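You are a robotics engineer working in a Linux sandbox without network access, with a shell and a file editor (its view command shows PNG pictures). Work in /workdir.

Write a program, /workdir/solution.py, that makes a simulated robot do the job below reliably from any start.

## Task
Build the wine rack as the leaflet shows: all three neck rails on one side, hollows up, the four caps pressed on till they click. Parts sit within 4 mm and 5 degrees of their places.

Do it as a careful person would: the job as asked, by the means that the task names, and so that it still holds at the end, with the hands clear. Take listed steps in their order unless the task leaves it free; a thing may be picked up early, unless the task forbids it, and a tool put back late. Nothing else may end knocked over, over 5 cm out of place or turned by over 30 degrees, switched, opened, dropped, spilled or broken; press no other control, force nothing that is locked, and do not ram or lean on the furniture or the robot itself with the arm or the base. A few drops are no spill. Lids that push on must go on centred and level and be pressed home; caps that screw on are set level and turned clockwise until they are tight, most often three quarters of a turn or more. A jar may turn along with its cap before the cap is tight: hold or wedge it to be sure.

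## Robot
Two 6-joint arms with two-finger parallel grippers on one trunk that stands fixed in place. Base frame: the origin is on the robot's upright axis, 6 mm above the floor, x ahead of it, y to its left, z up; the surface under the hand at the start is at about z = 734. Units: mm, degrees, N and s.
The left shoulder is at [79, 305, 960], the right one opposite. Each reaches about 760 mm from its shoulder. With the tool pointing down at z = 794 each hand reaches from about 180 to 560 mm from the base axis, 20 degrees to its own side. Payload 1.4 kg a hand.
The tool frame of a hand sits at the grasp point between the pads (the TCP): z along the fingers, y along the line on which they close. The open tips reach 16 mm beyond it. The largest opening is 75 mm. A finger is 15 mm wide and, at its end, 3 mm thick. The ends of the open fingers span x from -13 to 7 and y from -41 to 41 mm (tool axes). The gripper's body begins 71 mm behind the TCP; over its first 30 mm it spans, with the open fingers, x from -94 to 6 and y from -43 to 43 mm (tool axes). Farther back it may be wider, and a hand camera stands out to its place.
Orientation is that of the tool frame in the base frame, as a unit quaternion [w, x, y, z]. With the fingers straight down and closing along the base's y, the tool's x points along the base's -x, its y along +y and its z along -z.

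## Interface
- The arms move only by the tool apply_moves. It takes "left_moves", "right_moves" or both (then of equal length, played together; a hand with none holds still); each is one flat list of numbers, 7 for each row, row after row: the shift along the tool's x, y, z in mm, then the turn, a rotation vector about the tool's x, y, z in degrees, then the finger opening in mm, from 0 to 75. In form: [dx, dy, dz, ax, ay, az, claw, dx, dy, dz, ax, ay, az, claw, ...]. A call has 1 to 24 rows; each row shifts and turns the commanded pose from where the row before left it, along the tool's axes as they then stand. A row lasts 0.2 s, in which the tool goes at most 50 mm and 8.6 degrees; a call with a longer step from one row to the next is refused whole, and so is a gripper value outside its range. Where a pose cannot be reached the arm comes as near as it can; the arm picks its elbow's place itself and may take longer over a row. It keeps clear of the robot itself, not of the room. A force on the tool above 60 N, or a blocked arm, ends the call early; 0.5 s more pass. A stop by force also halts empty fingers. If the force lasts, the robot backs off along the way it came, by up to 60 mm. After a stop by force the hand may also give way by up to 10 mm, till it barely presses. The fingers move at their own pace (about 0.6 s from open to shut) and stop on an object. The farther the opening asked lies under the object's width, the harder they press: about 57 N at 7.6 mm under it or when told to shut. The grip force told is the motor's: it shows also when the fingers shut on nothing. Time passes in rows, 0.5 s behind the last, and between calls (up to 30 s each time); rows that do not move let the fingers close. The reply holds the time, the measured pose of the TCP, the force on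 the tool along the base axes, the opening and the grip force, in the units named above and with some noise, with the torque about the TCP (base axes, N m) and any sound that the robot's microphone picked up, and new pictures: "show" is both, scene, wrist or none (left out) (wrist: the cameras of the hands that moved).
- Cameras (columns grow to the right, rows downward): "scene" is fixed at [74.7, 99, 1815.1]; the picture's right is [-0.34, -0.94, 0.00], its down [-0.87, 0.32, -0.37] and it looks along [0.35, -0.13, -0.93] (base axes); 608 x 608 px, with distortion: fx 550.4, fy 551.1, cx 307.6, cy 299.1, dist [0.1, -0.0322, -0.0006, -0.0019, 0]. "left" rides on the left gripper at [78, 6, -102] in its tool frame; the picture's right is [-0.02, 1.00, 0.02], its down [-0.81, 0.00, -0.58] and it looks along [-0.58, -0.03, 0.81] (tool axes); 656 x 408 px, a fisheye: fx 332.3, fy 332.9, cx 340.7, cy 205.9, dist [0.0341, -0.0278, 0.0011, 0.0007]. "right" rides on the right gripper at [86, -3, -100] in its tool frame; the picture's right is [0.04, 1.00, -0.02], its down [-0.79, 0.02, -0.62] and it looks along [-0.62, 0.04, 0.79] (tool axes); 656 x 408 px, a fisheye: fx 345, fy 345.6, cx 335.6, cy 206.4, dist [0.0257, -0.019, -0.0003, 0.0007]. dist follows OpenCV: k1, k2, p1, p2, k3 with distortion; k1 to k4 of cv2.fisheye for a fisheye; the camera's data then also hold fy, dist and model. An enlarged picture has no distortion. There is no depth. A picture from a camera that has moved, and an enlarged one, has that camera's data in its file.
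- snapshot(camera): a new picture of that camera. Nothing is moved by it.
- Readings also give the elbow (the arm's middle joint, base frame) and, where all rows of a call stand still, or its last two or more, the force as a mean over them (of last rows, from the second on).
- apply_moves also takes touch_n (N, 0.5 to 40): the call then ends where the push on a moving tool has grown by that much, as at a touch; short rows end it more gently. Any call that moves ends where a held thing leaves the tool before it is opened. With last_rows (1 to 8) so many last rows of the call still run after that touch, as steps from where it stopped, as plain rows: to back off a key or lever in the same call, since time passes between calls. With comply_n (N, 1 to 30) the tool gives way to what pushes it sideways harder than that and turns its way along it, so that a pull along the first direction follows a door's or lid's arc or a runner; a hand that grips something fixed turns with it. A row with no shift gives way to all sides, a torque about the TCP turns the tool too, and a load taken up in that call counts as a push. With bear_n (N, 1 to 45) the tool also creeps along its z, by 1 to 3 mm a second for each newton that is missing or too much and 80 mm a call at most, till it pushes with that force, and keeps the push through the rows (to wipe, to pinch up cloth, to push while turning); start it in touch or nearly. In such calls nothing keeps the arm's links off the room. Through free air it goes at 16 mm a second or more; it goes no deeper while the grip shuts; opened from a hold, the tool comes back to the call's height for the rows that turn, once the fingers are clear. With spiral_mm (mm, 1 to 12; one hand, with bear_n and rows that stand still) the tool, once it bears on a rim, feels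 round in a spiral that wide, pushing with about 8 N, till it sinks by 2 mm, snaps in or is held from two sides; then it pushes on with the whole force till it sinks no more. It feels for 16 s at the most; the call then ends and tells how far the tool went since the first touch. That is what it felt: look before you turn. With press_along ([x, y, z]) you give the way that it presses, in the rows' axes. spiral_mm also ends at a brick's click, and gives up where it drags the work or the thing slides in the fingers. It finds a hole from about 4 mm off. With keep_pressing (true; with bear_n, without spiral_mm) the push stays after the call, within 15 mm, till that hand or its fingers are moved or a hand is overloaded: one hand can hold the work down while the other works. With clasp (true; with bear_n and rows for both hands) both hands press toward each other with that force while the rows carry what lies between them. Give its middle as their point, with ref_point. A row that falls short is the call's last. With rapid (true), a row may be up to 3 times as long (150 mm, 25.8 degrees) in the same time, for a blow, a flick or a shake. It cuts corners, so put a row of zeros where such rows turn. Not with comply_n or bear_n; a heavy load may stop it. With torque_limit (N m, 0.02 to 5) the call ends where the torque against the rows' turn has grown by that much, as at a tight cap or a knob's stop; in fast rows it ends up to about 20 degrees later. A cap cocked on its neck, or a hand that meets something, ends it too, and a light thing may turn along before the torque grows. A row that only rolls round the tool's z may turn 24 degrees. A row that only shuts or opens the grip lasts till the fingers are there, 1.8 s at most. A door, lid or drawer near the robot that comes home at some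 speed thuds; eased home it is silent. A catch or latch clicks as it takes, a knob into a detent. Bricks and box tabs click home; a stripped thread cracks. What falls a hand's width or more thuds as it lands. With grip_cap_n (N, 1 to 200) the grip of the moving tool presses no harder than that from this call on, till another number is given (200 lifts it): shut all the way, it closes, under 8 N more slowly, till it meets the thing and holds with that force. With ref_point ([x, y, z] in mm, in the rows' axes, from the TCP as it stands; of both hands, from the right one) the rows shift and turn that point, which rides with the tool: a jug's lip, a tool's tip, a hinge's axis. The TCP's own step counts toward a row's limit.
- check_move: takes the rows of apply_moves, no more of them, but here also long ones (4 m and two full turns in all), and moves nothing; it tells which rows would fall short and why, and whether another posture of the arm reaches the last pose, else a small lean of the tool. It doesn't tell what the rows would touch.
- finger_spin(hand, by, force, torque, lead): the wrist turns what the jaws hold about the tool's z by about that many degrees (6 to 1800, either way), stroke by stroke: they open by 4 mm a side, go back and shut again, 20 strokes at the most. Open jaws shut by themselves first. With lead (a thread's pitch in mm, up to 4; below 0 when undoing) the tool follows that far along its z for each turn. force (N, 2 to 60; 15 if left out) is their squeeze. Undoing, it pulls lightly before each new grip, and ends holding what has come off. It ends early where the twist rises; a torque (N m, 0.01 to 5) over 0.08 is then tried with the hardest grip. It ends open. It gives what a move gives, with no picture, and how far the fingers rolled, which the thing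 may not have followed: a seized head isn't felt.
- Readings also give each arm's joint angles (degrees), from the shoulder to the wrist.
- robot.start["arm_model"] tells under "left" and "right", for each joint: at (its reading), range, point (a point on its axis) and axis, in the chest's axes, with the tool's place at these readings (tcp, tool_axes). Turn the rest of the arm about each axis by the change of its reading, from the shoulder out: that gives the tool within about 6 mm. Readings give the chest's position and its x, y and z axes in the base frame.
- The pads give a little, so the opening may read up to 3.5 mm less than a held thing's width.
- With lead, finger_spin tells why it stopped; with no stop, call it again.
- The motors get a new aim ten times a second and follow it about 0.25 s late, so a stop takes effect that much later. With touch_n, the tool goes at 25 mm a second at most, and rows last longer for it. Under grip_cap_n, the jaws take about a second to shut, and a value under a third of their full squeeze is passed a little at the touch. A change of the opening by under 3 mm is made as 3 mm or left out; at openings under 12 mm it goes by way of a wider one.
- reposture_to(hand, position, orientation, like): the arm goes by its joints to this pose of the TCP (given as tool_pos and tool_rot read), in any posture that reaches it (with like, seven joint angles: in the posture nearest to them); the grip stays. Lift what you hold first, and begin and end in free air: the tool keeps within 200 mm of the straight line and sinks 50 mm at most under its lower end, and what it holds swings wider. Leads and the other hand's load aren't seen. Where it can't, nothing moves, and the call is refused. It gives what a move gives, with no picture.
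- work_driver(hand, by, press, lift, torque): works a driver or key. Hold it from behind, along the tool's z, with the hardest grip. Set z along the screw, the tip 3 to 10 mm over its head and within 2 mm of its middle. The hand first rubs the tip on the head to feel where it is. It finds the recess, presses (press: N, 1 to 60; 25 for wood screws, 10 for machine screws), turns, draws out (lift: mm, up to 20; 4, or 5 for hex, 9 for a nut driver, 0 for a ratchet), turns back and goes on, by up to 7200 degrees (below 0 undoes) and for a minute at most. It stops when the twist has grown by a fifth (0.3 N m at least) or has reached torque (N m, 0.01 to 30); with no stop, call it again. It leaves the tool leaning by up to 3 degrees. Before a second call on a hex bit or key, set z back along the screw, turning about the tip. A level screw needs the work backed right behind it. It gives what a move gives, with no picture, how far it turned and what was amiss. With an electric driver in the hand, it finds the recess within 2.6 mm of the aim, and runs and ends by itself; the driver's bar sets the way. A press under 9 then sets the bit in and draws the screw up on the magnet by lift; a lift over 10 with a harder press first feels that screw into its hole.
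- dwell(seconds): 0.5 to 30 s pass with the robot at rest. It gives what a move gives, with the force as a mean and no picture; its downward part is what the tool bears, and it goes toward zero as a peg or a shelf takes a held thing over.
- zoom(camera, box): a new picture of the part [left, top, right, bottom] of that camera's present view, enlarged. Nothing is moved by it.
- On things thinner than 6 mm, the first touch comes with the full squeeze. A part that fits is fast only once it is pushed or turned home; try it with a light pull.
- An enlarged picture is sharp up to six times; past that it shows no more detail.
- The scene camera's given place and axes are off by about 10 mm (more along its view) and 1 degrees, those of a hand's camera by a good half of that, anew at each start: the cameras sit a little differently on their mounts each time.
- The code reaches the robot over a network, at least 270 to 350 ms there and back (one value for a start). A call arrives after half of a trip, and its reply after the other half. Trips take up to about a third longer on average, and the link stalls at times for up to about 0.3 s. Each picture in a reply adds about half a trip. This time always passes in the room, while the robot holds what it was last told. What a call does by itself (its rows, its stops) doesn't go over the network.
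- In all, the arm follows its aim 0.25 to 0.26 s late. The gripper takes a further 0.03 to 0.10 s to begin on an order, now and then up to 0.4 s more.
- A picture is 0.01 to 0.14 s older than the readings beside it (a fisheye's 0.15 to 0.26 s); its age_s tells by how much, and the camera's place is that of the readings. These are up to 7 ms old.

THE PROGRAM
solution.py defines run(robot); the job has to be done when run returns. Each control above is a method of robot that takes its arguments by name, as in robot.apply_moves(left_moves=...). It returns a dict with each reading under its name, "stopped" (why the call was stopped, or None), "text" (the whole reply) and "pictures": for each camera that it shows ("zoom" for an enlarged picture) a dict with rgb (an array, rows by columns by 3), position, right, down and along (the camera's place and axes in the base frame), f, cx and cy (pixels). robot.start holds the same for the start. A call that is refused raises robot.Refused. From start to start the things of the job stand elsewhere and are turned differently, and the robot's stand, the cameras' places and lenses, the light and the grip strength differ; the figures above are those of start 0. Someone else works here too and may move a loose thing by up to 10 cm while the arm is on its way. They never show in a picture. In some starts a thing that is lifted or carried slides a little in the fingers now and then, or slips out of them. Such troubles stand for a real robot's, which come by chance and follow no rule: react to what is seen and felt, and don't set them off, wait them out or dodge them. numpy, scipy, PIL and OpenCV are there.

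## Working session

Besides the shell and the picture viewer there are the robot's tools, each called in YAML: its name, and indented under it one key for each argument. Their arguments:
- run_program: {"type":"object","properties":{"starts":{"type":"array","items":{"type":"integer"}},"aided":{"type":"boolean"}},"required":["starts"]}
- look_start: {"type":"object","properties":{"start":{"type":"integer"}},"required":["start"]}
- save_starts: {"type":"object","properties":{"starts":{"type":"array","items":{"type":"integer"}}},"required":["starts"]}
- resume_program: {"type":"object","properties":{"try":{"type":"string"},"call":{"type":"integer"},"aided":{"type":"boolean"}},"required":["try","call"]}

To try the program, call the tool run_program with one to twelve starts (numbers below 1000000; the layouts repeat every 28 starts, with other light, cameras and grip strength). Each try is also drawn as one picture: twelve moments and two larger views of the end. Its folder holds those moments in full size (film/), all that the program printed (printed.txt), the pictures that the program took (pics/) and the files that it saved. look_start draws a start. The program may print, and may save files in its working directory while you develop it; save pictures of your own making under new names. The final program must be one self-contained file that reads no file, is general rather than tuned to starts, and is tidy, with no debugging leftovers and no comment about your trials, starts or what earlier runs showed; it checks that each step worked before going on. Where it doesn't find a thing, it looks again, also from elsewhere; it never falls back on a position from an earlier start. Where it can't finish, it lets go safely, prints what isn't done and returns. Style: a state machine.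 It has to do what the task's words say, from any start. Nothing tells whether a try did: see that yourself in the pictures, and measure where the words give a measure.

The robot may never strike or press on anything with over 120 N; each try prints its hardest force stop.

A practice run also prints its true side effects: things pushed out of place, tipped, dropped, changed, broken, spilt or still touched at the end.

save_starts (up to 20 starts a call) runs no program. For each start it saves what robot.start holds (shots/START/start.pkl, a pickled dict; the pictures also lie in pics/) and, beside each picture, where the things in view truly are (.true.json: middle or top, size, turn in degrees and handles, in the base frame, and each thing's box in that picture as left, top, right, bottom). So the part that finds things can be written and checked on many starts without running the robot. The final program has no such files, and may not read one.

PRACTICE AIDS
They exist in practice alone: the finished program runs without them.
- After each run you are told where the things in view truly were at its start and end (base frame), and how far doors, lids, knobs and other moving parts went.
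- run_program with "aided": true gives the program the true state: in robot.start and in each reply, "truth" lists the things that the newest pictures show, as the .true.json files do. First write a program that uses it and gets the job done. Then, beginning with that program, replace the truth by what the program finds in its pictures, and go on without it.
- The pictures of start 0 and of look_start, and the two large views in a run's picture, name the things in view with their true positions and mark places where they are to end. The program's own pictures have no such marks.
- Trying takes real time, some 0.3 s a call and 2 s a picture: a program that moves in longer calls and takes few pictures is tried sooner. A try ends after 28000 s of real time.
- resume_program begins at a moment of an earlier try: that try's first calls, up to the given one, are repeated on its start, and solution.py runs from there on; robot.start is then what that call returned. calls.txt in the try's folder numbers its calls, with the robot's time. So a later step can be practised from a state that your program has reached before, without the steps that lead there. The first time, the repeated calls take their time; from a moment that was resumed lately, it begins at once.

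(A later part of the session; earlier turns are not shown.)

```bash
cd /workdir && wc -l src/*.py dev/*.py && cat src/00_head.py src/10_geometry.py src/20_shapes.py
```

```text
    17 src/00_head.py
   137 src/10_geometry.py
   165 src/20_shapes.py
   118 src/30_view.py
   292 src/40_world.py
   196 src/50_find.py
   295 src/60_plan.py
    50 src/70_arms.py
    25 src/80_job.py
    32 dev/ba0.py
     6 dev/build.py
   160 dev/fit0.py
   213 dev/head2.py
    26 dev/kin.py
    13 dev/mont.py
    22 dev/probe_head.py
  1311 dev/sol.py
    24 dev/t1.py
    47 dev/t10.py
    29 dev/t11.py
    19 dev/t12.py
    20 dev/t13.py
    43 dev/t14.py
    19 dev/t2.py
    16 dev/t3.py
    21 dev/t4.py
    29 dev/t5.py
    36 dev/t6.py
    12 dev/t7.py
    10 dev/t8.py
    17 dev/t9.py
    25 dev/tools.py
  3445 total
"""Builds the wine rack of the leaflet with two soft arms and their hand cameras.

Outlines of the parts are fitted to the hand cameras' pictures. One Kalman filter holds
the places of all parts together with the errors of the arms' own readings, so every
picture sharpens both. A state machine (Job) works through the leaflet part by part.
Units are mm, degrees and N; poses are 4 x 4 matrices in the robot's base frame.
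"""
import copy
import itertools
from dataclasses import dataclass
from functools import cached_property

import cv2
import numpy as np
from scipy import ndimage
from scipy.sparse.csgraph import dijkstra
from scipy.spatial.transform import Rotation
# ---------------------------------------------------------------- rigid motions

X, Y, Z = np.eye(3)
RAD = np.pi / 180
inv = np.linalg.inv


def norm(v):
    return np.linalg.norm(v, axis=-1)


def unit(v):
    return v / (norm(v)[..., None] + 1e-12)


def wrap(angle):
    return (angle + 180) % 360 - 180


def shift(x=0., y=0., z=0.):
    """Translation; arrays give a stack of poses."""
    p = np.stack(np.broadcast_arrays(x, y, z), -1)
    T = np.tile(np.eye(4), p.shape[:-1] + (1, 1))
    T[..., :3, 3] = p
    return T


def turn(axis, angle):
    """Rotation about 'x', 'y' or 'z'; an array of angles gives a stack of poses."""
    i, j = {'x': (1, 2), 'y': (2, 0), 'z': (0, 1)}[axis]
    c, s = np.cos(np.radians(angle)), np.sin(np.radians(angle))
    T = np.tile(np.eye(4), np.shape(angle) + (1, 1))
    T[..., i, i], T[..., i, j], T[..., j, i], T[..., j, j] = c, -s, s, c
    return T


def twist(v):
    """Pose from a shift and a rotation vector."""
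    T = shift(*v[:3])
    T[:3, :3] = Rotation.from_rotvec(v[3:], degrees=True).as_matrix()
    return T


def untwist(T):
    return np.r_[T[:3, 3], Rotation.from_matrix(T[:3, :3]).as_rotvec(degrees=True)]


def carry(T, points):
    """The points moved by a pose, or by each of a stack of poses."""
    origin = T[:3, 3] if T.ndim == 2 else T[..., None, :3, 3]
    return np.asarray(points, float) @ np.swapaxes(T[..., :3, :3], -1, -2) + origin


def between(a, b, step):
    """Poses on the straight way from a (left out) to b, at most step mm or step / 5 degrees apart."""
    motion = untwist(inv(a) @ b)
    n = int(max(norm(motion[:3]), 5 * norm(motion[3:])) / step) + 1
    return [a @ twist(motion * (i + 1) / n) for i in range(n)]


def heading(T):
    return np.degrees(np.arctan2(T[..., 1, 0], T[..., 0, 0]))


def adjoint(T):
    """Maps a small motion in the frame T (mm, degrees) to a screw of the base frame."""
    R, A = T[:3, :3], np.zeros((6, 6))
    A[:3, :3], A[3:, 3:] = R, R * RAD
    A[:3, 3:] = np.cross(T[:3, 3], R.T).T * RAD
    return A


def grid(*axes):
    """All combinations of the given values, as one flat array for each axis."""
    return [a.ravel() for a in np.meshgrid(*axes, indexing='ij')]


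# ---------------------------------------------------------------- arm kinematics

SIDES = {'left': 1, 'right': -1}
FOOT = {side: np.array([60., 300 * sign, 960]) for side, sign in SIDES.items()}
SHOULDER, UPPER_ARM, FOREARM, CRANK, WRIST = 20., 264., 252.24, 13.76, 74.
TOOL = np.array([44., 0, 166.3])
JOINT_LOW = np.array([-148., -88, 27, -88, -88, -118])
JOINT_HIGH = np.array([148., 118, 175, 88, 88, 118])
LINK_WEIGHTS = np.array([13.7, 9.8, 4.9, 9.8])
JOINT_TRAVEL = np.array([7, 7, 6, 4, 3, 2])     # about how many mm a degree of each joint moves the hand


def joints_for(side, T):
    """Joint angles that put the tool at T; NaN where the arm is too short."""
    wrist = T[..., :3, 3] - T[..., :3, :3] @ TOOL - FOOT[side]
    azimuth = np.degrees(np.arctan2(wrist[..., 1], wrist[..., 0]))
    L = turn('z', -azimuth) @ T
    pitch = np.arctan2(L[..., 0, 2], L[..., 2, 2]) % (2 * np.pi)
    c, s = np.cos(pitch), np.sin(pitch)
    sway = np.arcsin(np.clip(L[..., 1, 2], -1, 1))
    roll = np.arctan2(s * L[..., 2, 1] - c * L[..., 0, 1], c * L[..., 0, 0] - s * L[..., 2, 0])
    r, z = norm(wrist[..., :2]) - SHOULDER - WRIST * s, wrist[..., 2] - WRIST * c
    cosine = (r * r + z * z - UPPER_ARM ** 2 - FOREARM ** 2) / (2 * UPPER_ARM * FOREARM)
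    bend = np.arccos(np.where(np.abs(cosine) <= 1, cosine, np.nan))
    lift = np.arctan2(r, z) - np.arctan2(FOREARM * np.sin(bend), UPPER_ARM + FOREARM * np.cos(bend))
    elbow = bend + CRANK * RAD
    return np.degrees(np.stack([azimuth * RAD, lift, elbow, pitch - lift - elbow, -sway, roll], -1))


def links_at(side, q):
    """The frames of the six joints and of the tool for the joint angles q."""
    q = np.moveaxis(q, -1, 0)
    steps = [shift(*FOOT[side]) @ turn('z', q[0]), shift(SHOULDER) @ turn('y', q[1]),
             shift(z=UPPER_ARM) @ turn('y', q[2] - CRANK), shift(z=FOREARM) @ turn('y', q[3] + CRANK),
             shift(z=WRIST) @ turn('x', q[4]), turn('z', q[5]), shift(*TOOL)]
    return list(itertools.accumulate(steps, np.matmul))


def joint_axes(links):
    """A point on the axis of each joint, and the directions of these axes."""
    return (np.array([T[..., :3, 3] for T in links[:6]]),
            np.array([T[..., :3, i] for T, i in zip(links, (2, 1, 1, 1, 0, 2))]))


def weight_torques(side, q):
    """What the arm's own weight puts on joints 2 to 5, in N m."""
    points, axes = joint_axes(links_at(side, q))
    masses = np.array([points[1:3].mean(0), points[2:4].mean(0), points[4], points[4] + 60 * axes[5]])
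    levers = [np.cross(masses[j - 1:] - points[j], axes[j])[..., 2] / 1000 for j in range(1, 5)]
    return np.stack([np.tensordot(LINK_WEIGHTS[j:], lever, 1) for j, lever in enumerate(levers)], -1)


def joint_room(q):
    """Degrees left to the nearest joint limit; negative if out of reach."""
    return np.nan_to_num(np.minimum(q - JOINT_LOW, JOINT_HIGH - q).min(-1), nan=-90)


def tool_pose(x, y, z, yaw=0., tilt=0.):
    """Fingers down, the camera looking toward yaw, then the tips swung that way by tilt."""
    return shift(x, y, z) @ turn('z', yaw) @ turn('y', 180 - tilt)
# ---------------------------------------------------------------- shapes
# An edge is sampled in short pieces: [middle, direction times length, normal, normal].
# The normals are those of the two faces that meet there, times the faces' widths.

def straight_edge(a, b, normal_1, normal_2, step=6):
    a, b = np.asarray(a, float), np.asarray(b, float)
    n = max(1, round(norm(b - a) / step))
    return [[a + (i + .5) / n * (b - a), (b - a) / n, normal_1, normal_2] for i in range(n)]


def round_edge(centre, radius, normal_1, normal_2, n=18):
    """A level circle; its normals are given as (outward, upward)."""
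    spokes = turn('z', np.arange(n) * 360 / n)[:, :3, 0]
    return [[centre + radius * u, np.cross(Z, u) * 2 * np.pi * radius / n,
             normal_1[0] * u + normal_1[1] * Z, normal_2[0] * u + normal_2[1] * Z] for u in spokes]


def outside(excess):
    """Signed distance to a box, from a point's excess over it along each axis."""
    return norm(np.maximum(excess, 0)) + np.minimum(excess.max(-1), 0)


class Bar:
    """A flat-bottomed solid along x whose top follows the heights zs."""

    def __init__(self, xs, zs, width):
        self.xs, self.zs = np.array(xs, float), np.array(zs, float)
        self.low = np.array([xs[0], -width / 2, 0])
        self.high = np.array([xs[-1], width / 2, max(zs)])
        corners = np.c_[np.r_[xs[0], xs, xs[-1]], np.zeros(len(xs) + 2), np.r_[0, zs, 0]]
        sides = np.roll(corners, -1, 0) - corners
        normals, half = np.cross(sides, Y), width / 2 * Y
        self.edges = []
        for i, (corner, side, normal) in enumerate(zip(corners, sides, normals)):
            for out in (half, -half):
                self.edges += straight_edge(corner + out, corner + side + out,
                                            unit(normal) * width, unit(out) * min(zs))
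            if unit(normal) @ unit(normals[i - 1]) < .85:
                self.edges += straight_edge(corner - half, corner + half, unit(normal) * min(zs),
                                            unit(normals[i - 1]) * min(zs), 4 + width / 100)

    def hides(self, points, rays, reach):
        a, b = (self.low - points) / rays, (self.high - points) / rays
        enter = np.maximum(np.minimum(a, b).max(1), 1)
        leave = np.minimum(np.maximum(a, b).min(1), reach)
        hit = enter < leave
        inner = points[hit, None] + rays[hit, None] * np.linspace(enter[hit], leave[hit], 9).T[..., None]
        hit[hit] = (inner[..., 2] < np.interp(inner[..., 0], self.xs, self.zs)).any(1)
        return hit

    def distance(self, points):
        return outside(np.maximum(self.low - points, points - self.high))


class Rod:
    """An upright round solid with a profile of (radius, height) that narrows at the top."""

    def __init__(self, profile, x=0, y=0, facets=24):
        self.axis, profile = np.array([x, y, 0.]), np.array(profile, float)
        (self.radius, self.bottom), self.shoulder, self.top = profile[0], profile[1, 1], profile[-1, 1]
        sides = np.diff(profile, axis=0)
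        normals = np.vstack([[0, -20], np.c_[sides[:, 1], -sides[:, 0]], [0, profile[-1, 0]]])
        self.edges = []
        for (radius, z), below, above in zip(profile, normals, normals[1:]):
            self.edges += round_edge(self.axis + z * Z, radius, below, above)
        for a, b, normal in zip(profile, profile[1:], unit(normals[1:]) / 100):
            for angle in np.arange(facets) * 360 / facets:
                here, before, after = (np.array([turn('z', angle + k * 180 / facets)[:3, 0], Z])
                                       for k in (0, -1, 1))
                self.edges += straight_edge(self.axis + a @ here, self.axis + b @ here,
                                            normal @ before, normal @ after, 5)

    def hides(self, points, rays, reach):
        points = points - self.axis
        a, b = (self.bottom - points[:, 2]) / rays[:, 2], (self.shoulder - points[:, 2]) / rays[:, 2]
        enter, leave = np.maximum(np.minimum(a, b), .7), np.minimum(np.maximum(a, b), reach)
        nearest = np.clip(-(points * rays)[:, :2].sum(1) / (rays ** 2)[:, :2].sum(1), enter, leave)
        return (enter < leave) & (norm((points + rays * nearest[:, None])[:, :2]) < .98 * self.radius)

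    def distance(self, points):
        z = points[..., 2]
        return outside(np.stack([norm((points - self.axis)[..., :2]) - self.radius,
                                 np.maximum(self.bottom - z, z - self.top)], -1))


class Shape:
    """A part at its nominal size; the origin is the middle of its underside."""

    def __init__(self, size, solids, holes=()):
        self.size, self.solids = np.array(size, float), solids
        self.box = np.transpose(grid((-.5, .5), (-.5, .5), (0, 1))) * size
        rims = [round_edge(np.array([x, 0, size[2] - 1.2]), 6.2, (0, 8), (0, 8)) for x in holes]
        self.edges = np.concatenate([solid.edges for solid in solids] + rims)


PEG_X, PEG_Y, PEG_RADIUS, PEG_LENGTH = 112., 80., 6., 58.
BOARD, RAIL, SLEEVE, TIE, CAP = 18., 34., 70., 12., 22.
CORNERS = [(i * PEG_X, j * PEG_Y) for i in (-1, 1) for j in (-1, 1)]


def peg(foot, x=0, y=0):
    top = foot + PEG_LENGTH
    return Rod([(PEG_RADIUS, foot), (PEG_RADIUS, top - 1.8), (PEG_RADIUS - 1.8, top)], x, y)


def rail(radius, depth):
    """A rail with two round hollows of this radius and depth."""
    x = radius * np.sin(np.linspace(-1, 1, 11) * np.arccos(1 - depth / radius))
    z = RAIL - depth + radius - np.sqrt(radius ** 2 - x ** 2)
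    bar = Bar(np.r_[-130, x - 50, x + 50, 130], np.r_[RAIL, z, z, RAIL], 22)
    return Shape((260, 22, RAIL), [bar], (-PEG_X, PEG_X))


SHAPES = {
    'base': Shape((270, 194, BOARD + PEG_LENGTH), [Bar((-134.5, 134.5), (17.5, 17.5), 193)]
                  + [peg(BOARD, x, y) for x, y in CORNERS]),
    'neck rail': rail(17, 10),
    'bottle rail': rail(40, 16),
    'upright': Shape((22, 22, SLEEVE + PEG_LENGTH),
                     [Rod([(10.9, 0), (10.9, SLEEVE - 1), (9.9, SLEEVE)]), peg(SLEEVE)]),
    'side tie': Shape((194, 22, TIE), [Bar((-97, 97), (TIE, TIE), 22)], (-PEG_Y, PEG_Y)),
    'cap': Shape((26, 26, CAP), [Rod([(12.9, 0), (12.9, 15.5), (6, CAP)])]),
}
RAILS = ('neck rail', 'bottle rail')
ROUND = ('upright', 'cap')
KIT = {'base': 1, 'neck rail': 3, 'bottle rail': 3, 'upright': 8, 'side tie': 2, 'cap': 4}


@dataclass(eq=False)
class Seat:
    """A place in the rack: its pose in the base's frame, and how far the pegs stand above that."""
    kind: str
    anchor: np.ndarray
    depth: float
    part: object = None


def leaflet():
    """The steps of the leaflet in their order, each a list of seats."""
    steps, stub = [], PEG_LENGTH - RAIL
    for z in BOARD + (RAIL + SLEEVE) * np.arange(3):
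        steps.append([Seat(kind, shift(0, y, z), PEG_LENGTH) for kind, y in zip(RAILS, (-PEG_Y, PEG_Y))])
        steps.append([Seat('upright', shift(x, y, z + RAIL), stub) for x, y in CORNERS])
    steps[-1] = [Seat('side tie', shift(x, 0, z + RAIL) @ turn('z', 90), stub) for x in (-PEG_X, PEG_X)]
    return steps + [[Seat('cap', shift(x, y, z + RAIL + TIE), stub - TIE) for x, y in CORNERS]]


# The shelf that the arms stand on.
SHELF, SHELF_PLACE = Bar((-140, 156), (60, 60), 920), np.array([0, 0, 812.])

# Cross-sections of a finger in the tool frame: z, front x, rear x, thickness.
FINGER = np.array([[16, 6, -5, 3], [-13.8, 6, -27, 8], [-52, 6, -56, 24], [-90, 6, -80, 26]])


def finger_corners(sign, gap):
    """For each cross-section: inner front, inner rear, outer rear and outer front corner."""
    return np.array([[(x, sign * (gap / 2 + y), z) for x, y in ((front, 0), (rear, 0), (rear, thick), (front, thick))]
                     for z, front, rear, thick in FINGER])


def finger_edges(gap):
    """The edges that bound the fingers as their own camera sees them."""
    lines = np.array([[(5.6, 2.39, 16), (5.72, 7.67, -13.8)], [(5.72, 7.67, -13.8), (5.9, 19.35, -42)],
                      [(-2.9, -.71, 16), (-55.2, 2.47, -42)]]) + gap / 2 * Y
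    return np.concatenate([straight_edge(a, b, X, -X, 3)[1:-1] for a, b in np.r_[lines, lines * (1, -1, 1)]])
```

```bash
cd /workdir && cat src/30_view.py src/40_world.py
```

```text
# ---------------------------------------------------------------- pictures

def read_pose(reply, side):
    T = shift(*reply[side + '_tool_pos'])
    T[:3, :3] = Rotation.from_quat(np.roll(reply[side + '_tool_rot'], -1)).as_matrix()
    return T


class View:
    """A picture of a hand camera, with the hand's readings at that time."""

    def __init__(self, side, picture, reply):
        self.side, self.rgb = side, picture['rgb']
        self.reading, self.gap = read_pose(reply, side), reply[side + '_finger_gap']
        self.focal = np.array([picture['f'], picture.get('fy', picture['f'])])
        self.centre = np.array([picture['cx'], picture['cy']])
        self.size = np.array(self.rgb.shape[1::-1])
        self.fisheye = np.r_[picture['dist'][::-1], 1] if picture.get('model') == 'fisheye' else None
        self.pose = shift(*picture['position'])
        self.pose[:3, :3] = Rotation.from_matrix(
            np.c_[picture['right'], picture['down'], picture['along']]).as_matrix()
        self.open = np.ones(self.rgb.shape[:2], bool)
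        self.bare = None

    def pixels(self, points):
        """Where points of the camera's frame show in the picture."""
        if self.fisheye is None:
            return points[..., :2] / np.maximum(points[..., 2:], 1) * self.focal + self.centre
        r = norm(points[..., :2]) + 1e-9
        angle = np.minimum(np.arctan2(r, points[..., 2]), 1.5)
        stretch = angle * np.polyval(self.fisheye, angle ** 2) / r
        return points[..., :2] * stretch[..., None] * self.focal + self.centre

    def project(self, points):
        return self.pixels(carry(inv(self.pose), points))

    def lookup(self, image, uv, *layer):
        """Values of a map over the picture at the pixels uv; zero outside."""
        inside = ((uv >= 0) & (uv <= self.size - 1)).all(-1)
        i = np.clip(uv + .5, 0, self.size - 1).astype(int)
        return image[(*layer, i[..., 1], i[..., 0])] * inside

    def mask_hand(self, mount):
        """Closes the pixels that show the hand itself or lie outside the lens."""
        closed = np.zeros(self.open.shape, np.uint8)
        half = max(45, self.gap / 2 + 27)
        pieces = [np.transpose(grid((6, -90), (-half, half), (-62, -95)))]
        for sign in (-1, 1):
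            corners = finger_corners(sign, self.gap)
            pieces += [corners[i:i + 2].reshape(-1, 3) for i in range(3)]
        for corners in pieces:
            points = np.linspace(corners[:, None], corners[None], 5).reshape(-1, 3)
            uv = np.clip(self.pixels(carry(inv(mount), points)), -2e4, 2e4)
            cv2.fillConvexPoly(closed, cv2.convexHull(uv.round().astype(np.int32)), 1)
        if self.fisheye is not None:
            regions, _ = ndimage.label(self.rgb.max(2) < 6)
            closed[np.isin(regions, regions[[0, 0, -1, -1], [0, -1, 0, -1]]) & (regions > 0)] = 1
        self.open = cv2.distanceTransform(1 - closed, cv2.DIST_L2, 3) > self.focal[0] / 85
        self.open[:3] = self.open[-3:] = self.open[:, :3] = self.open[:, -3:] = False

    @cached_property
    def colour(self):
        """Brightness and two colour differences, weighted for finding edges."""
        r, g, b = np.moveaxis(self.rgb.astype(np.float32), 2, 0)
        return np.dstack([.35 * r + .5 * g + .15 * b, 1.5 * (r - g), .7 * (g - b)])

    @cached_property
    def redness(self):
        smooth = cv2.GaussianBlur(self.rgb.astype(np.float32), (0, 0), .8) + 6
        return np.log(smooth[..., 0] / smooth[..., 1])

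    @cached_property
    def edge_maps(self):
        """How well each pixel lies on an edge of each of 8 directions: sharp, and smeared."""
        smooth = cv2.GaussianBlur(self.colour, (0, 0), .7)
        gx, gy = cv2.Sobel(smooth, -1, 1, 0) / 8, cv2.Sobel(smooth, -1, 0, 1) / 8
        xx, xy, yy = (gx * gx).sum(2), (gx * gy).sum(2), (gy * gy).sum(2)
        sharp, smeared, width = [], [], max(2, self.focal[0] / 250)
        for c, s in turn('z', np.arange(8) * 22.5)[:, :2, 0].astype(np.float32):
            along = np.abs(c * c * xx + 2 * c * s * xy + s * s * yy)
            edge = np.maximum(np.sqrt(np.abs(xx + yy - along)) - 1.5 * np.sqrt(along), 0) ** 2
            edge = (255 * edge / (edge + 16)).astype(np.uint8) * self.open
            sharp.append(edge)
            smeared.append(cv2.GaussianBlur(cv2.dilate(cv2.blur(edge, (2, 2)), np.ones((5, 5))), (0, 0), width))
        return np.array(sharp), np.array(smeared)

    def edge_support(self, uv, direction, smeared=False):
        layer = np.round(np.arctan2(direction[..., 1], direction[..., 0]) * 8 / np.pi).astype(int) % 8
        return self.lookup(self.edge_maps[smeared], uv, layer) / 255

    def edges_across(self, uv, direction, reach, keep=5):
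        """The clearest edges on a line across each outline piece: offsets, and trust from 0 to 1."""
        normal = direction[:, ::-1] * (-1, 1)
        steps = np.arange(-reach - 2, reach + 2.1, .5)
        line = uv[:, None] + steps[:, None] * normal[:, None]
        spacing = max(1, self.focal[0] / 500)
        profile = np.mean([cv2.remap(self.colour, (line + k * spacing * direction[:, None]).astype(np.float32), None,
                                     cv2.INTER_CUBIC, borderMode=cv2.BORDER_REPLICATE) for k in range(-2, 3)], 0)
        slope = 2 * norm(ndimage.gaussian_filter1d(profile, 1.4, axis=1, order=1))
        before, here, after = slope[:, 3:-5], slope[:, 4:-4], slope[:, 5:-3]
        peak = (here > before) & (here >= after) & (here > 1.5)
        offset = steps[4:-4] + peak * .25 * (before - after) / np.minimum(before - 2 * here + after, -1e-6)
        best = np.argsort(-(peak * here), axis=1)[:, :keep]
        trust = peak * here ** 2 / (here ** 2 + 20)
        return np.take_along_axis(offset, best, 1), np.take_along_axis(trust, best, 1)


def visible_pieces(edges, eyes, focal):
    """Which edge pieces show from each eye (in the shape's frame), and which of them bound it."""
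    a, b = (eyes @ edges[:, k].T - (edges[:, 0] * edges[:, k]).sum(1) for k in (2, 3))
    bounding = a * b < 0
    return bounding | (np.minimum(a, b) * focal > 2.5 * (eyes ** 2).sum(-1)[..., None]), bounding


def hidden_by(solids, eye, points):
    """Which points lie behind the solids, all in the solids' frame."""
    rays, reach = unit(eye - points) + 1e-9, norm(eye - points)
    return np.any([solid.hides(points, rays, reach) for solid in solids], 0)
# ---------------------------------------------------------------- the estimate of the world

TABLE_HEIGHT = 735.
SCALE, TABLE = 0, 1

# What is unknown about each arm, with its spread before any picture is taken.
ARM_UNKNOWNS = {
    'offset': [1.8, 1.2, 2, 2.8, 2.5, 2],       # of each joint's reading
    'sag': [.1, .3, .6, .8],                    # of joints 2 to 5, degrees for each N m
    'play': [.11],                              # of joint 1, which no weight holds to one side
    'foot': [2, 2, 2, .5, .8, 0],
    'tool': [.7, .7, 1, .3, .3, 0],
    'mount': [5, 5, 8, .6, .6, .6],             # of the camera
    'drift': [.4, .4, .4, .08, .08, .08],       # whatever else changes with the posture
}
FADING = {'play': 40, 'drift': 200}             # mm of travel after which these are new


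@dataclass(eq=False)
class Part:
    kind: str
    states: slice
    holder: object = 'table'    # 'table', the side of a hand, or the base
    anchor: np.ndarray = None   # the pose in the holder's frame, which the states correct


@dataclass
class Outline:
    """The edge pieces that a picture should show, one row for each."""
    owner: np.ndarray       # index of the part; the fingers come last
    uv: np.ndarray
    direction: np.ndarray
    length: np.ndarray      # pixels
    bounding: np.ndarray
    jacobian: np.ndarray    # of uv by the states


class World:
    """Kalman filter over the kit's scale, the table's height, the arms' errors and the parts' poses."""

    def __init__(self, readings):
        self.x, self.cov = np.zeros(0), np.zeros((0, 0))
        self.extend([.05, 12])
        self.arm = {side: {name: self.extend(spread) for name, spread in ARM_UNKNOWNS.items()} for side in SIDES}
        self.readings, self.mounts, self.table_redness, self.parts = dict(readings), {}, {}, []
        self.random = np.random.default_rng(0)

    def extend(self, spread):
        n = len(self.x)
        self.x, self.cov = np.r_[self.x, np.zeros(len(spread))], np.pad(self.cov, (0, len(spread)))
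        self.cov[n:, n:] = np.diag(np.square(spread))
        return slice(n, len(self.x))

    @property
    def scale(self):
        return 1 + self.x[SCALE]

    @property
    def table(self):
        return TABLE_HEIGHT + self.x[TABLE]

    def moved(self, side, reading):
        """Takes a hand's new reading; errors that belong to the old posture fade."""
        step = untwist(inv(self.readings[side]) @ reading)
        self.readings[side] = reading
        for name, travel in FADING.items():
            states, keep = self.arm[side][name], np.exp(-(norm(step[:3]) + 3 * norm(step[3:])) / travel)
            self.x[states] *= keep
            self.cov[states] *= keep
            self.cov[:, states] *= keep
            self.cov[states, states] += np.diag(np.square(ARM_UNKNOWNS[name])) * (1 - keep ** 2)

    def joint_errors(self, side, q):
        arm, errors = self.arm[side], np.zeros_like(q)
        errors[..., :1], errors[..., 1:5] = self.x[arm['play']], self.x[arm['sag']] * weight_torques(side, q)
        return errors + self.x[arm['offset']]

    def arm_ends(self, side):
        """The errors of an arm's foot and of its tool, as poses."""
        arm, foot = self.arm[side], shift(*FOOT[side])
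        return foot @ twist(self.x[arm['foot']]) @ inv(foot), twist(self.x[arm['tool']] + self.x[arm['drift']])

    def links(self, side, q):
        """Where the joints and the tool truly are when the joints read q."""
        foot, tool = self.arm_ends(side)
        links = [foot @ T for T in links_at(side, q + self.joint_errors(side, q))]
        return links[:6] + [links[6] @ tool]

    def joints(self, side, poses):
        """What the joints read when the tool is truly at these poses."""
        foot, tool = self.arm_ends(side)
        q = joints_for(side, inv(foot) @ poses @ inv(tool))
        return q - self.joint_errors(side, q - self.joint_errors(side, q))

    def hand_frame(self, side, reading):
        """The true pose of a tool that reads so, and its screw for each state."""
        arm, q, J = self.arm[side], joints_for(side, reading), np.zeros((6, len(self.x)))
        links = self.links(side, q)
        points, axes = joint_axes(links)
        screws = np.c_[np.cross(points, axes), axes].T * RAD
        J[:, arm['offset']], J[:, arm['play']] = screws, screws[:, :1]
        J[:, arm['sag']] = screws[:, 1:5] * weight_torques(side, q)
        J[:, arm['foot']] = adjoint(shift(*FOOT[side]))
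        J[:, arm['tool']] = J[:, arm['drift']] = adjoint(links[6])
        return links[6], J

    def hand(self, side):
        return self.hand_frame(side, self.readings[side])[0]

    def mount(self, side):
        return self.mounts[side] @ twist(self.x[self.arm[side]['mount']])

    def part_frame(self, part):
        """The pose of a part, and its screw for each state."""
        anchor = part.anchor.copy()
        if part.holder == 'table':
            T, J = shift(z=self.table), np.zeros((6, len(self.x)))
            J[2, TABLE] = 1
        elif part.holder in SIDES:
            T, J = self.hand_frame(part.holder, self.readings[part.holder])
        else:
            T, J = self.part_frame(part.holder)
            J[:3, SCALE] += T[:3, :3] @ anchor[:3, 3]
            anchor[:3, 3] *= self.scale
        T = T @ anchor @ twist(self.x[part.states])
        J[:, part.states] = adjoint(T)
        return T, J

    def pose(self, part):
        return self.part_frame(part)[0]

    def add(self, kind, pose, spread):
        part = Part(kind, self.extend([0] * 6))
        self.parts.append(part)
        self.lay(part, pose, spread)
        return part

    def lay(self, part, pose, spread):
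        self.attach(part, 'table', shift(z=-self.table) @ pose)
        self.loosen(part, spread)

    def attach(self, part, holder, anchor):
        part.holder, part.anchor = holder, anchor
        self.x[part.states] = self.cov[part.states] = self.cov[:, part.states] = 0

    def loosen(self, part, spread, frame=None):
        """The part may have moved by this spread: along the base's axes, or in the given frame."""
        pose = self.pose(part)
        A = inv(adjoint(pose)) @ adjoint(shift(*pose[:3, 3]) if frame is None else frame) * spread
        self.cov[part.states, part.states] += A @ A.T

    def fuse(self, part, twin):
        """Takes two estimates of one part to be the same."""
        for noise in (25, .01):
            (A, by_part), (B, by_twin) = self.part_frame(part), self.part_frame(twin)
            J = inv(adjoint(A)) @ (by_part - by_twin)
            gain = self.cov @ J.T @ inv(J @ self.cov @ J.T + noise * np.eye(6))
            self.x += gain @ untwist(inv(A) @ B @ turn('z', 180 * (A[:3, 0] @ B[:3, 0] < 0)))
            self.cov -= gain @ J @ self.cov

    def things(self, but=None):
        """The kind and the pose of each part."""
        return [(part.kind, self.pose(part)) for part in self.parts if part is not but]

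    def distance(self, points, things, limit=70.):
        """How far the points are from the nearest of these things, up to a limit."""
        flat = points.reshape(-1, 3)
        distance, (x, y, z) = np.full(len(flat), limit), flat.T.copy()
        for kind, pose in things:
            box = carry(pose, SHAPES[kind].box * self.scale)
            low, high = box.min(0) - limit, box.max(0) + limit
            near = np.flatnonzero((x > low[0]) & (x < high[0]) & (y > low[1]) & (y < high[1]) & (z < high[2]))
            local = carry(inv(pose), flat[near]) / self.scale
            for solid in SHAPES[kind].solids:
                distance[near] = np.minimum(distance[near], solid.distance(local) * self.scale)
        return distance.reshape(points.shape[:-1])

    def hidden(self, eye, points):
        hidden = hidden_by([SHELF], eye - SHELF_PLACE, points - SHELF_PLACE)
        for kind, pose in self.things():
            hidden |= hidden_by(SHAPES[kind].solids, *(carry(inv(pose), p) / self.scale for p in (eye, points)))
        return hidden

    def outline(self, view):
        """Puts the view at its estimated pose and lists the edges that it should show.

        While no part is known these are the fingers' edges, which tell where the camera sits.
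        """
        hand, by_hand = self.hand_frame(view.side, view.reading)
        view.pose = hand @ self.mount(view.side)
        eye, by_camera = view.pose[:3, 3], by_hand.copy()
        by_camera[:, self.arm[view.side]['mount']] = adjoint(view.pose)
        bodies = [(SHAPES[part.kind].edges, self.scale, *self.part_frame(part)) for part in self.parts]
        if not bodies:
            bodies.append((finger_edges(view.gap), 1, hand, by_hand))
        rows = []
        for index, (edges, scale, T, _) in enumerate(bodies):
            shown, bounding = visible_pieces(edges, carry(inv(T), eye) / scale, view.focal[0])
            arm, piece = np.moveaxis(edges[shown, :2] @ T[:3, :3].T, 1, 0)
            rows.append(np.c_[np.full(len(arm), index), bounding[shown], T[:3, 3] + scale * arm, scale * piece,
                              arm * (index < len(self.parts))])
        rows = np.concatenate(rows)
        rows[:, 4] = np.maximum(rows[:, 4], self.table + 1)     # the foot of a part is lost in its shadow
        keep = view.lookup(view.open, view.project(rows[:, 2:5]))
        keep[keep] = ~self.hidden(eye, rows[keep, 2:5])
        rows = rows[keep | (rows[:, 0] == len(self.parts))]
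        owner, points = rows[:, 0].astype(int), rows[:, 2:5]
        uv = view.project(points)
        by_point = np.stack([view.project(points + .01 * axis) - uv for axis in (X, Y, Z)], -1) * 100
        piece = (by_point @ rows[:, 5:8, None])[..., 0]
        by_screw = np.concatenate([by_point, np.cross(points[:, None], by_point)], -1)
        jacobian = np.zeros((len(uv), 2, len(self.x)))
        for index, body in enumerate(bodies):
            jacobian[owner == index] = by_screw[owner == index] @ (body[3] - by_camera)
        jacobian[..., SCALE] += (by_point @ rows[:, 8:11, None])[..., 0]
        return Outline(owner, uv, unit(piece), norm(piece), rows[:, 1] > 0, jacobian)

    def rough_fit(self, view, outline):
        """Searches the likely states for those that lay the outline on edges of the picture."""
        weight = outline.length * (.3 + outline.bounding)
        weight /= np.sqrt(np.bincount(outline.owner, weight))[outline.owner]
        pieces = self.random.choice(len(weight), 300, p=weight / weight.sum())
        J = outline.jacobian[pieces].reshape(-1, len(self.x))
        values, vectors = np.linalg.eigh(self.cov)
        root = vectors * np.sqrt(np.maximum(values, 0))
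        root = root @ np.linalg.svd(J @ root, full_matrices=False)[2][:12].T
        best = np.zeros((1, 12))
        for width in (1.3, .7, .4, .25, .15, .08):
            tries = best[self.random.integers(len(best), size=800)] + width * self.random.normal(size=(800, 12))
            tries = np.r_[best, tries]
            uv = outline.uv[pieces] + (tries @ (J @ root).T).reshape(len(tries), -1, 2)
            score = view.edge_support(uv, outline.direction[pieces], True).mean(1) - .002 * (tries ** 2).sum(1)
            best = tries[np.argsort(-score)[:20]]
        self.x = self.x + root @ best[0]

    def prepare(self, view):
        """Tells a view where it was taken, and which pixels show the hand and the bare table."""
        view.pose = self.hand_frame(view.side, view.reading)[0] @ self.mount(view.side)
        view.mask_hand(self.mount(view.side))
        view.bare = ndimage.binary_erosion(view.redness < self.table_redness[view.side])

    def observe(self, view, doubt=0):
        """Fits the states to a picture, with so many times more drift than usual. Gives its agreement."""
        self.moved(view.side, view.reading)
        drift = self.arm[view.side]['drift']
        self.cov[drift, drift] += np.diag(np.square(ARM_UNKNOWNS['drift'])) * doubt ** 2
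        prior, information, blur = self.x.copy(), np.zeros_like(self.cov), None
        for final in (2, .8, .6, .6):
            outline = self.outline(view)
            if len(outline.uv) < 10:
                break
            if blur is None:
                spread = np.sqrt(((outline.jacobian[::3] @ self.cov) * outline.jacobian[::3]).sum((1, 2)))
                blur = np.clip(np.percentile(spread, 98) * .7, 1, view.focal[0] / 100)
                if blur > view.focal[0] / 140:
                    self.rough_fit(view, outline)
                    outline = self.outline(view)
            information = self.settle(view, outline, prior, blur, min(blur, final))
            blur = min(blur, final)
        self.cov = np.linalg.solve(np.eye(len(prior)) + self.cov @ information, self.cov)
        self.cov = (self.cov + self.cov.T) / 2
        return self.agreement(view)

    def settle(self, view, outline, prior, first_blur, last_blur):
        """Draws the outline onto the edges near it, ever more choosily. Gives the information gained."""
        offset, trust = view.edges_across(outline.uv, outline.direction, round(2.5 * first_blur + 1))
        J = np.einsum('ni,nij->nj', outline.direction[:, ::-1] * (-1, 1), outline.jacobian)
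        used = np.flatnonzero(J.any(0))
        J, start, link = J[:, used], self.x[used], self.cov[:, used]
        worth = np.minimum(outline.length, 12) * (.5 + .5 * outline.bounding) / 5
        worth /= np.sqrt(1 + np.bincount(outline.owner, worth) / 100)[outline.owner]
        for blur in np.geomspace(first_blur, last_blur, 6):
            near = trust * np.exp(-.5 * ((offset - (J @ (self.x[used] - start))[:, None]) / blur) ** 2)
            total = near.sum(1) + 1e-9
            weight = worth * total / (total + .25) * min(1, 1.5 / blur) ** 2
            H = J.T @ (J * weight[:, None])
            pull = J.T @ (weight * (near * offset).sum(1) / total) + H @ (start - prior[used])
            self.x = prior + link @ np.linalg.solve(np.eye(len(used)) + H @ link[used], pull)
        information = np.zeros_like(self.cov)
        information[np.ix_(used, used)] = H
        return information

    def agreement(self, view):
        """For each part: the pixels of outline that the picture should show, and the share that it does."""
        outline, n = self.outline(view), len(self.parts) + 1
        if not len(outline.uv):
            return {part: (0, 0) for part in self.parts}
        offset, trust = view.edges_across(outline.uv, outline.direction, 3)
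        found = ((np.abs(offset) < .6 + view.focal[0] / 800) & (trust > .25)).any(1)
        weight = outline.length * (.5 + .5 * outline.bounding)
        length, good = np.bincount(outline.owner, weight, n), np.bincount(outline.owner, weight * found, n)
        return {part: (length[i], good[i] / max(length[i], 1)) for i, part in enumerate(self.parts)}
```

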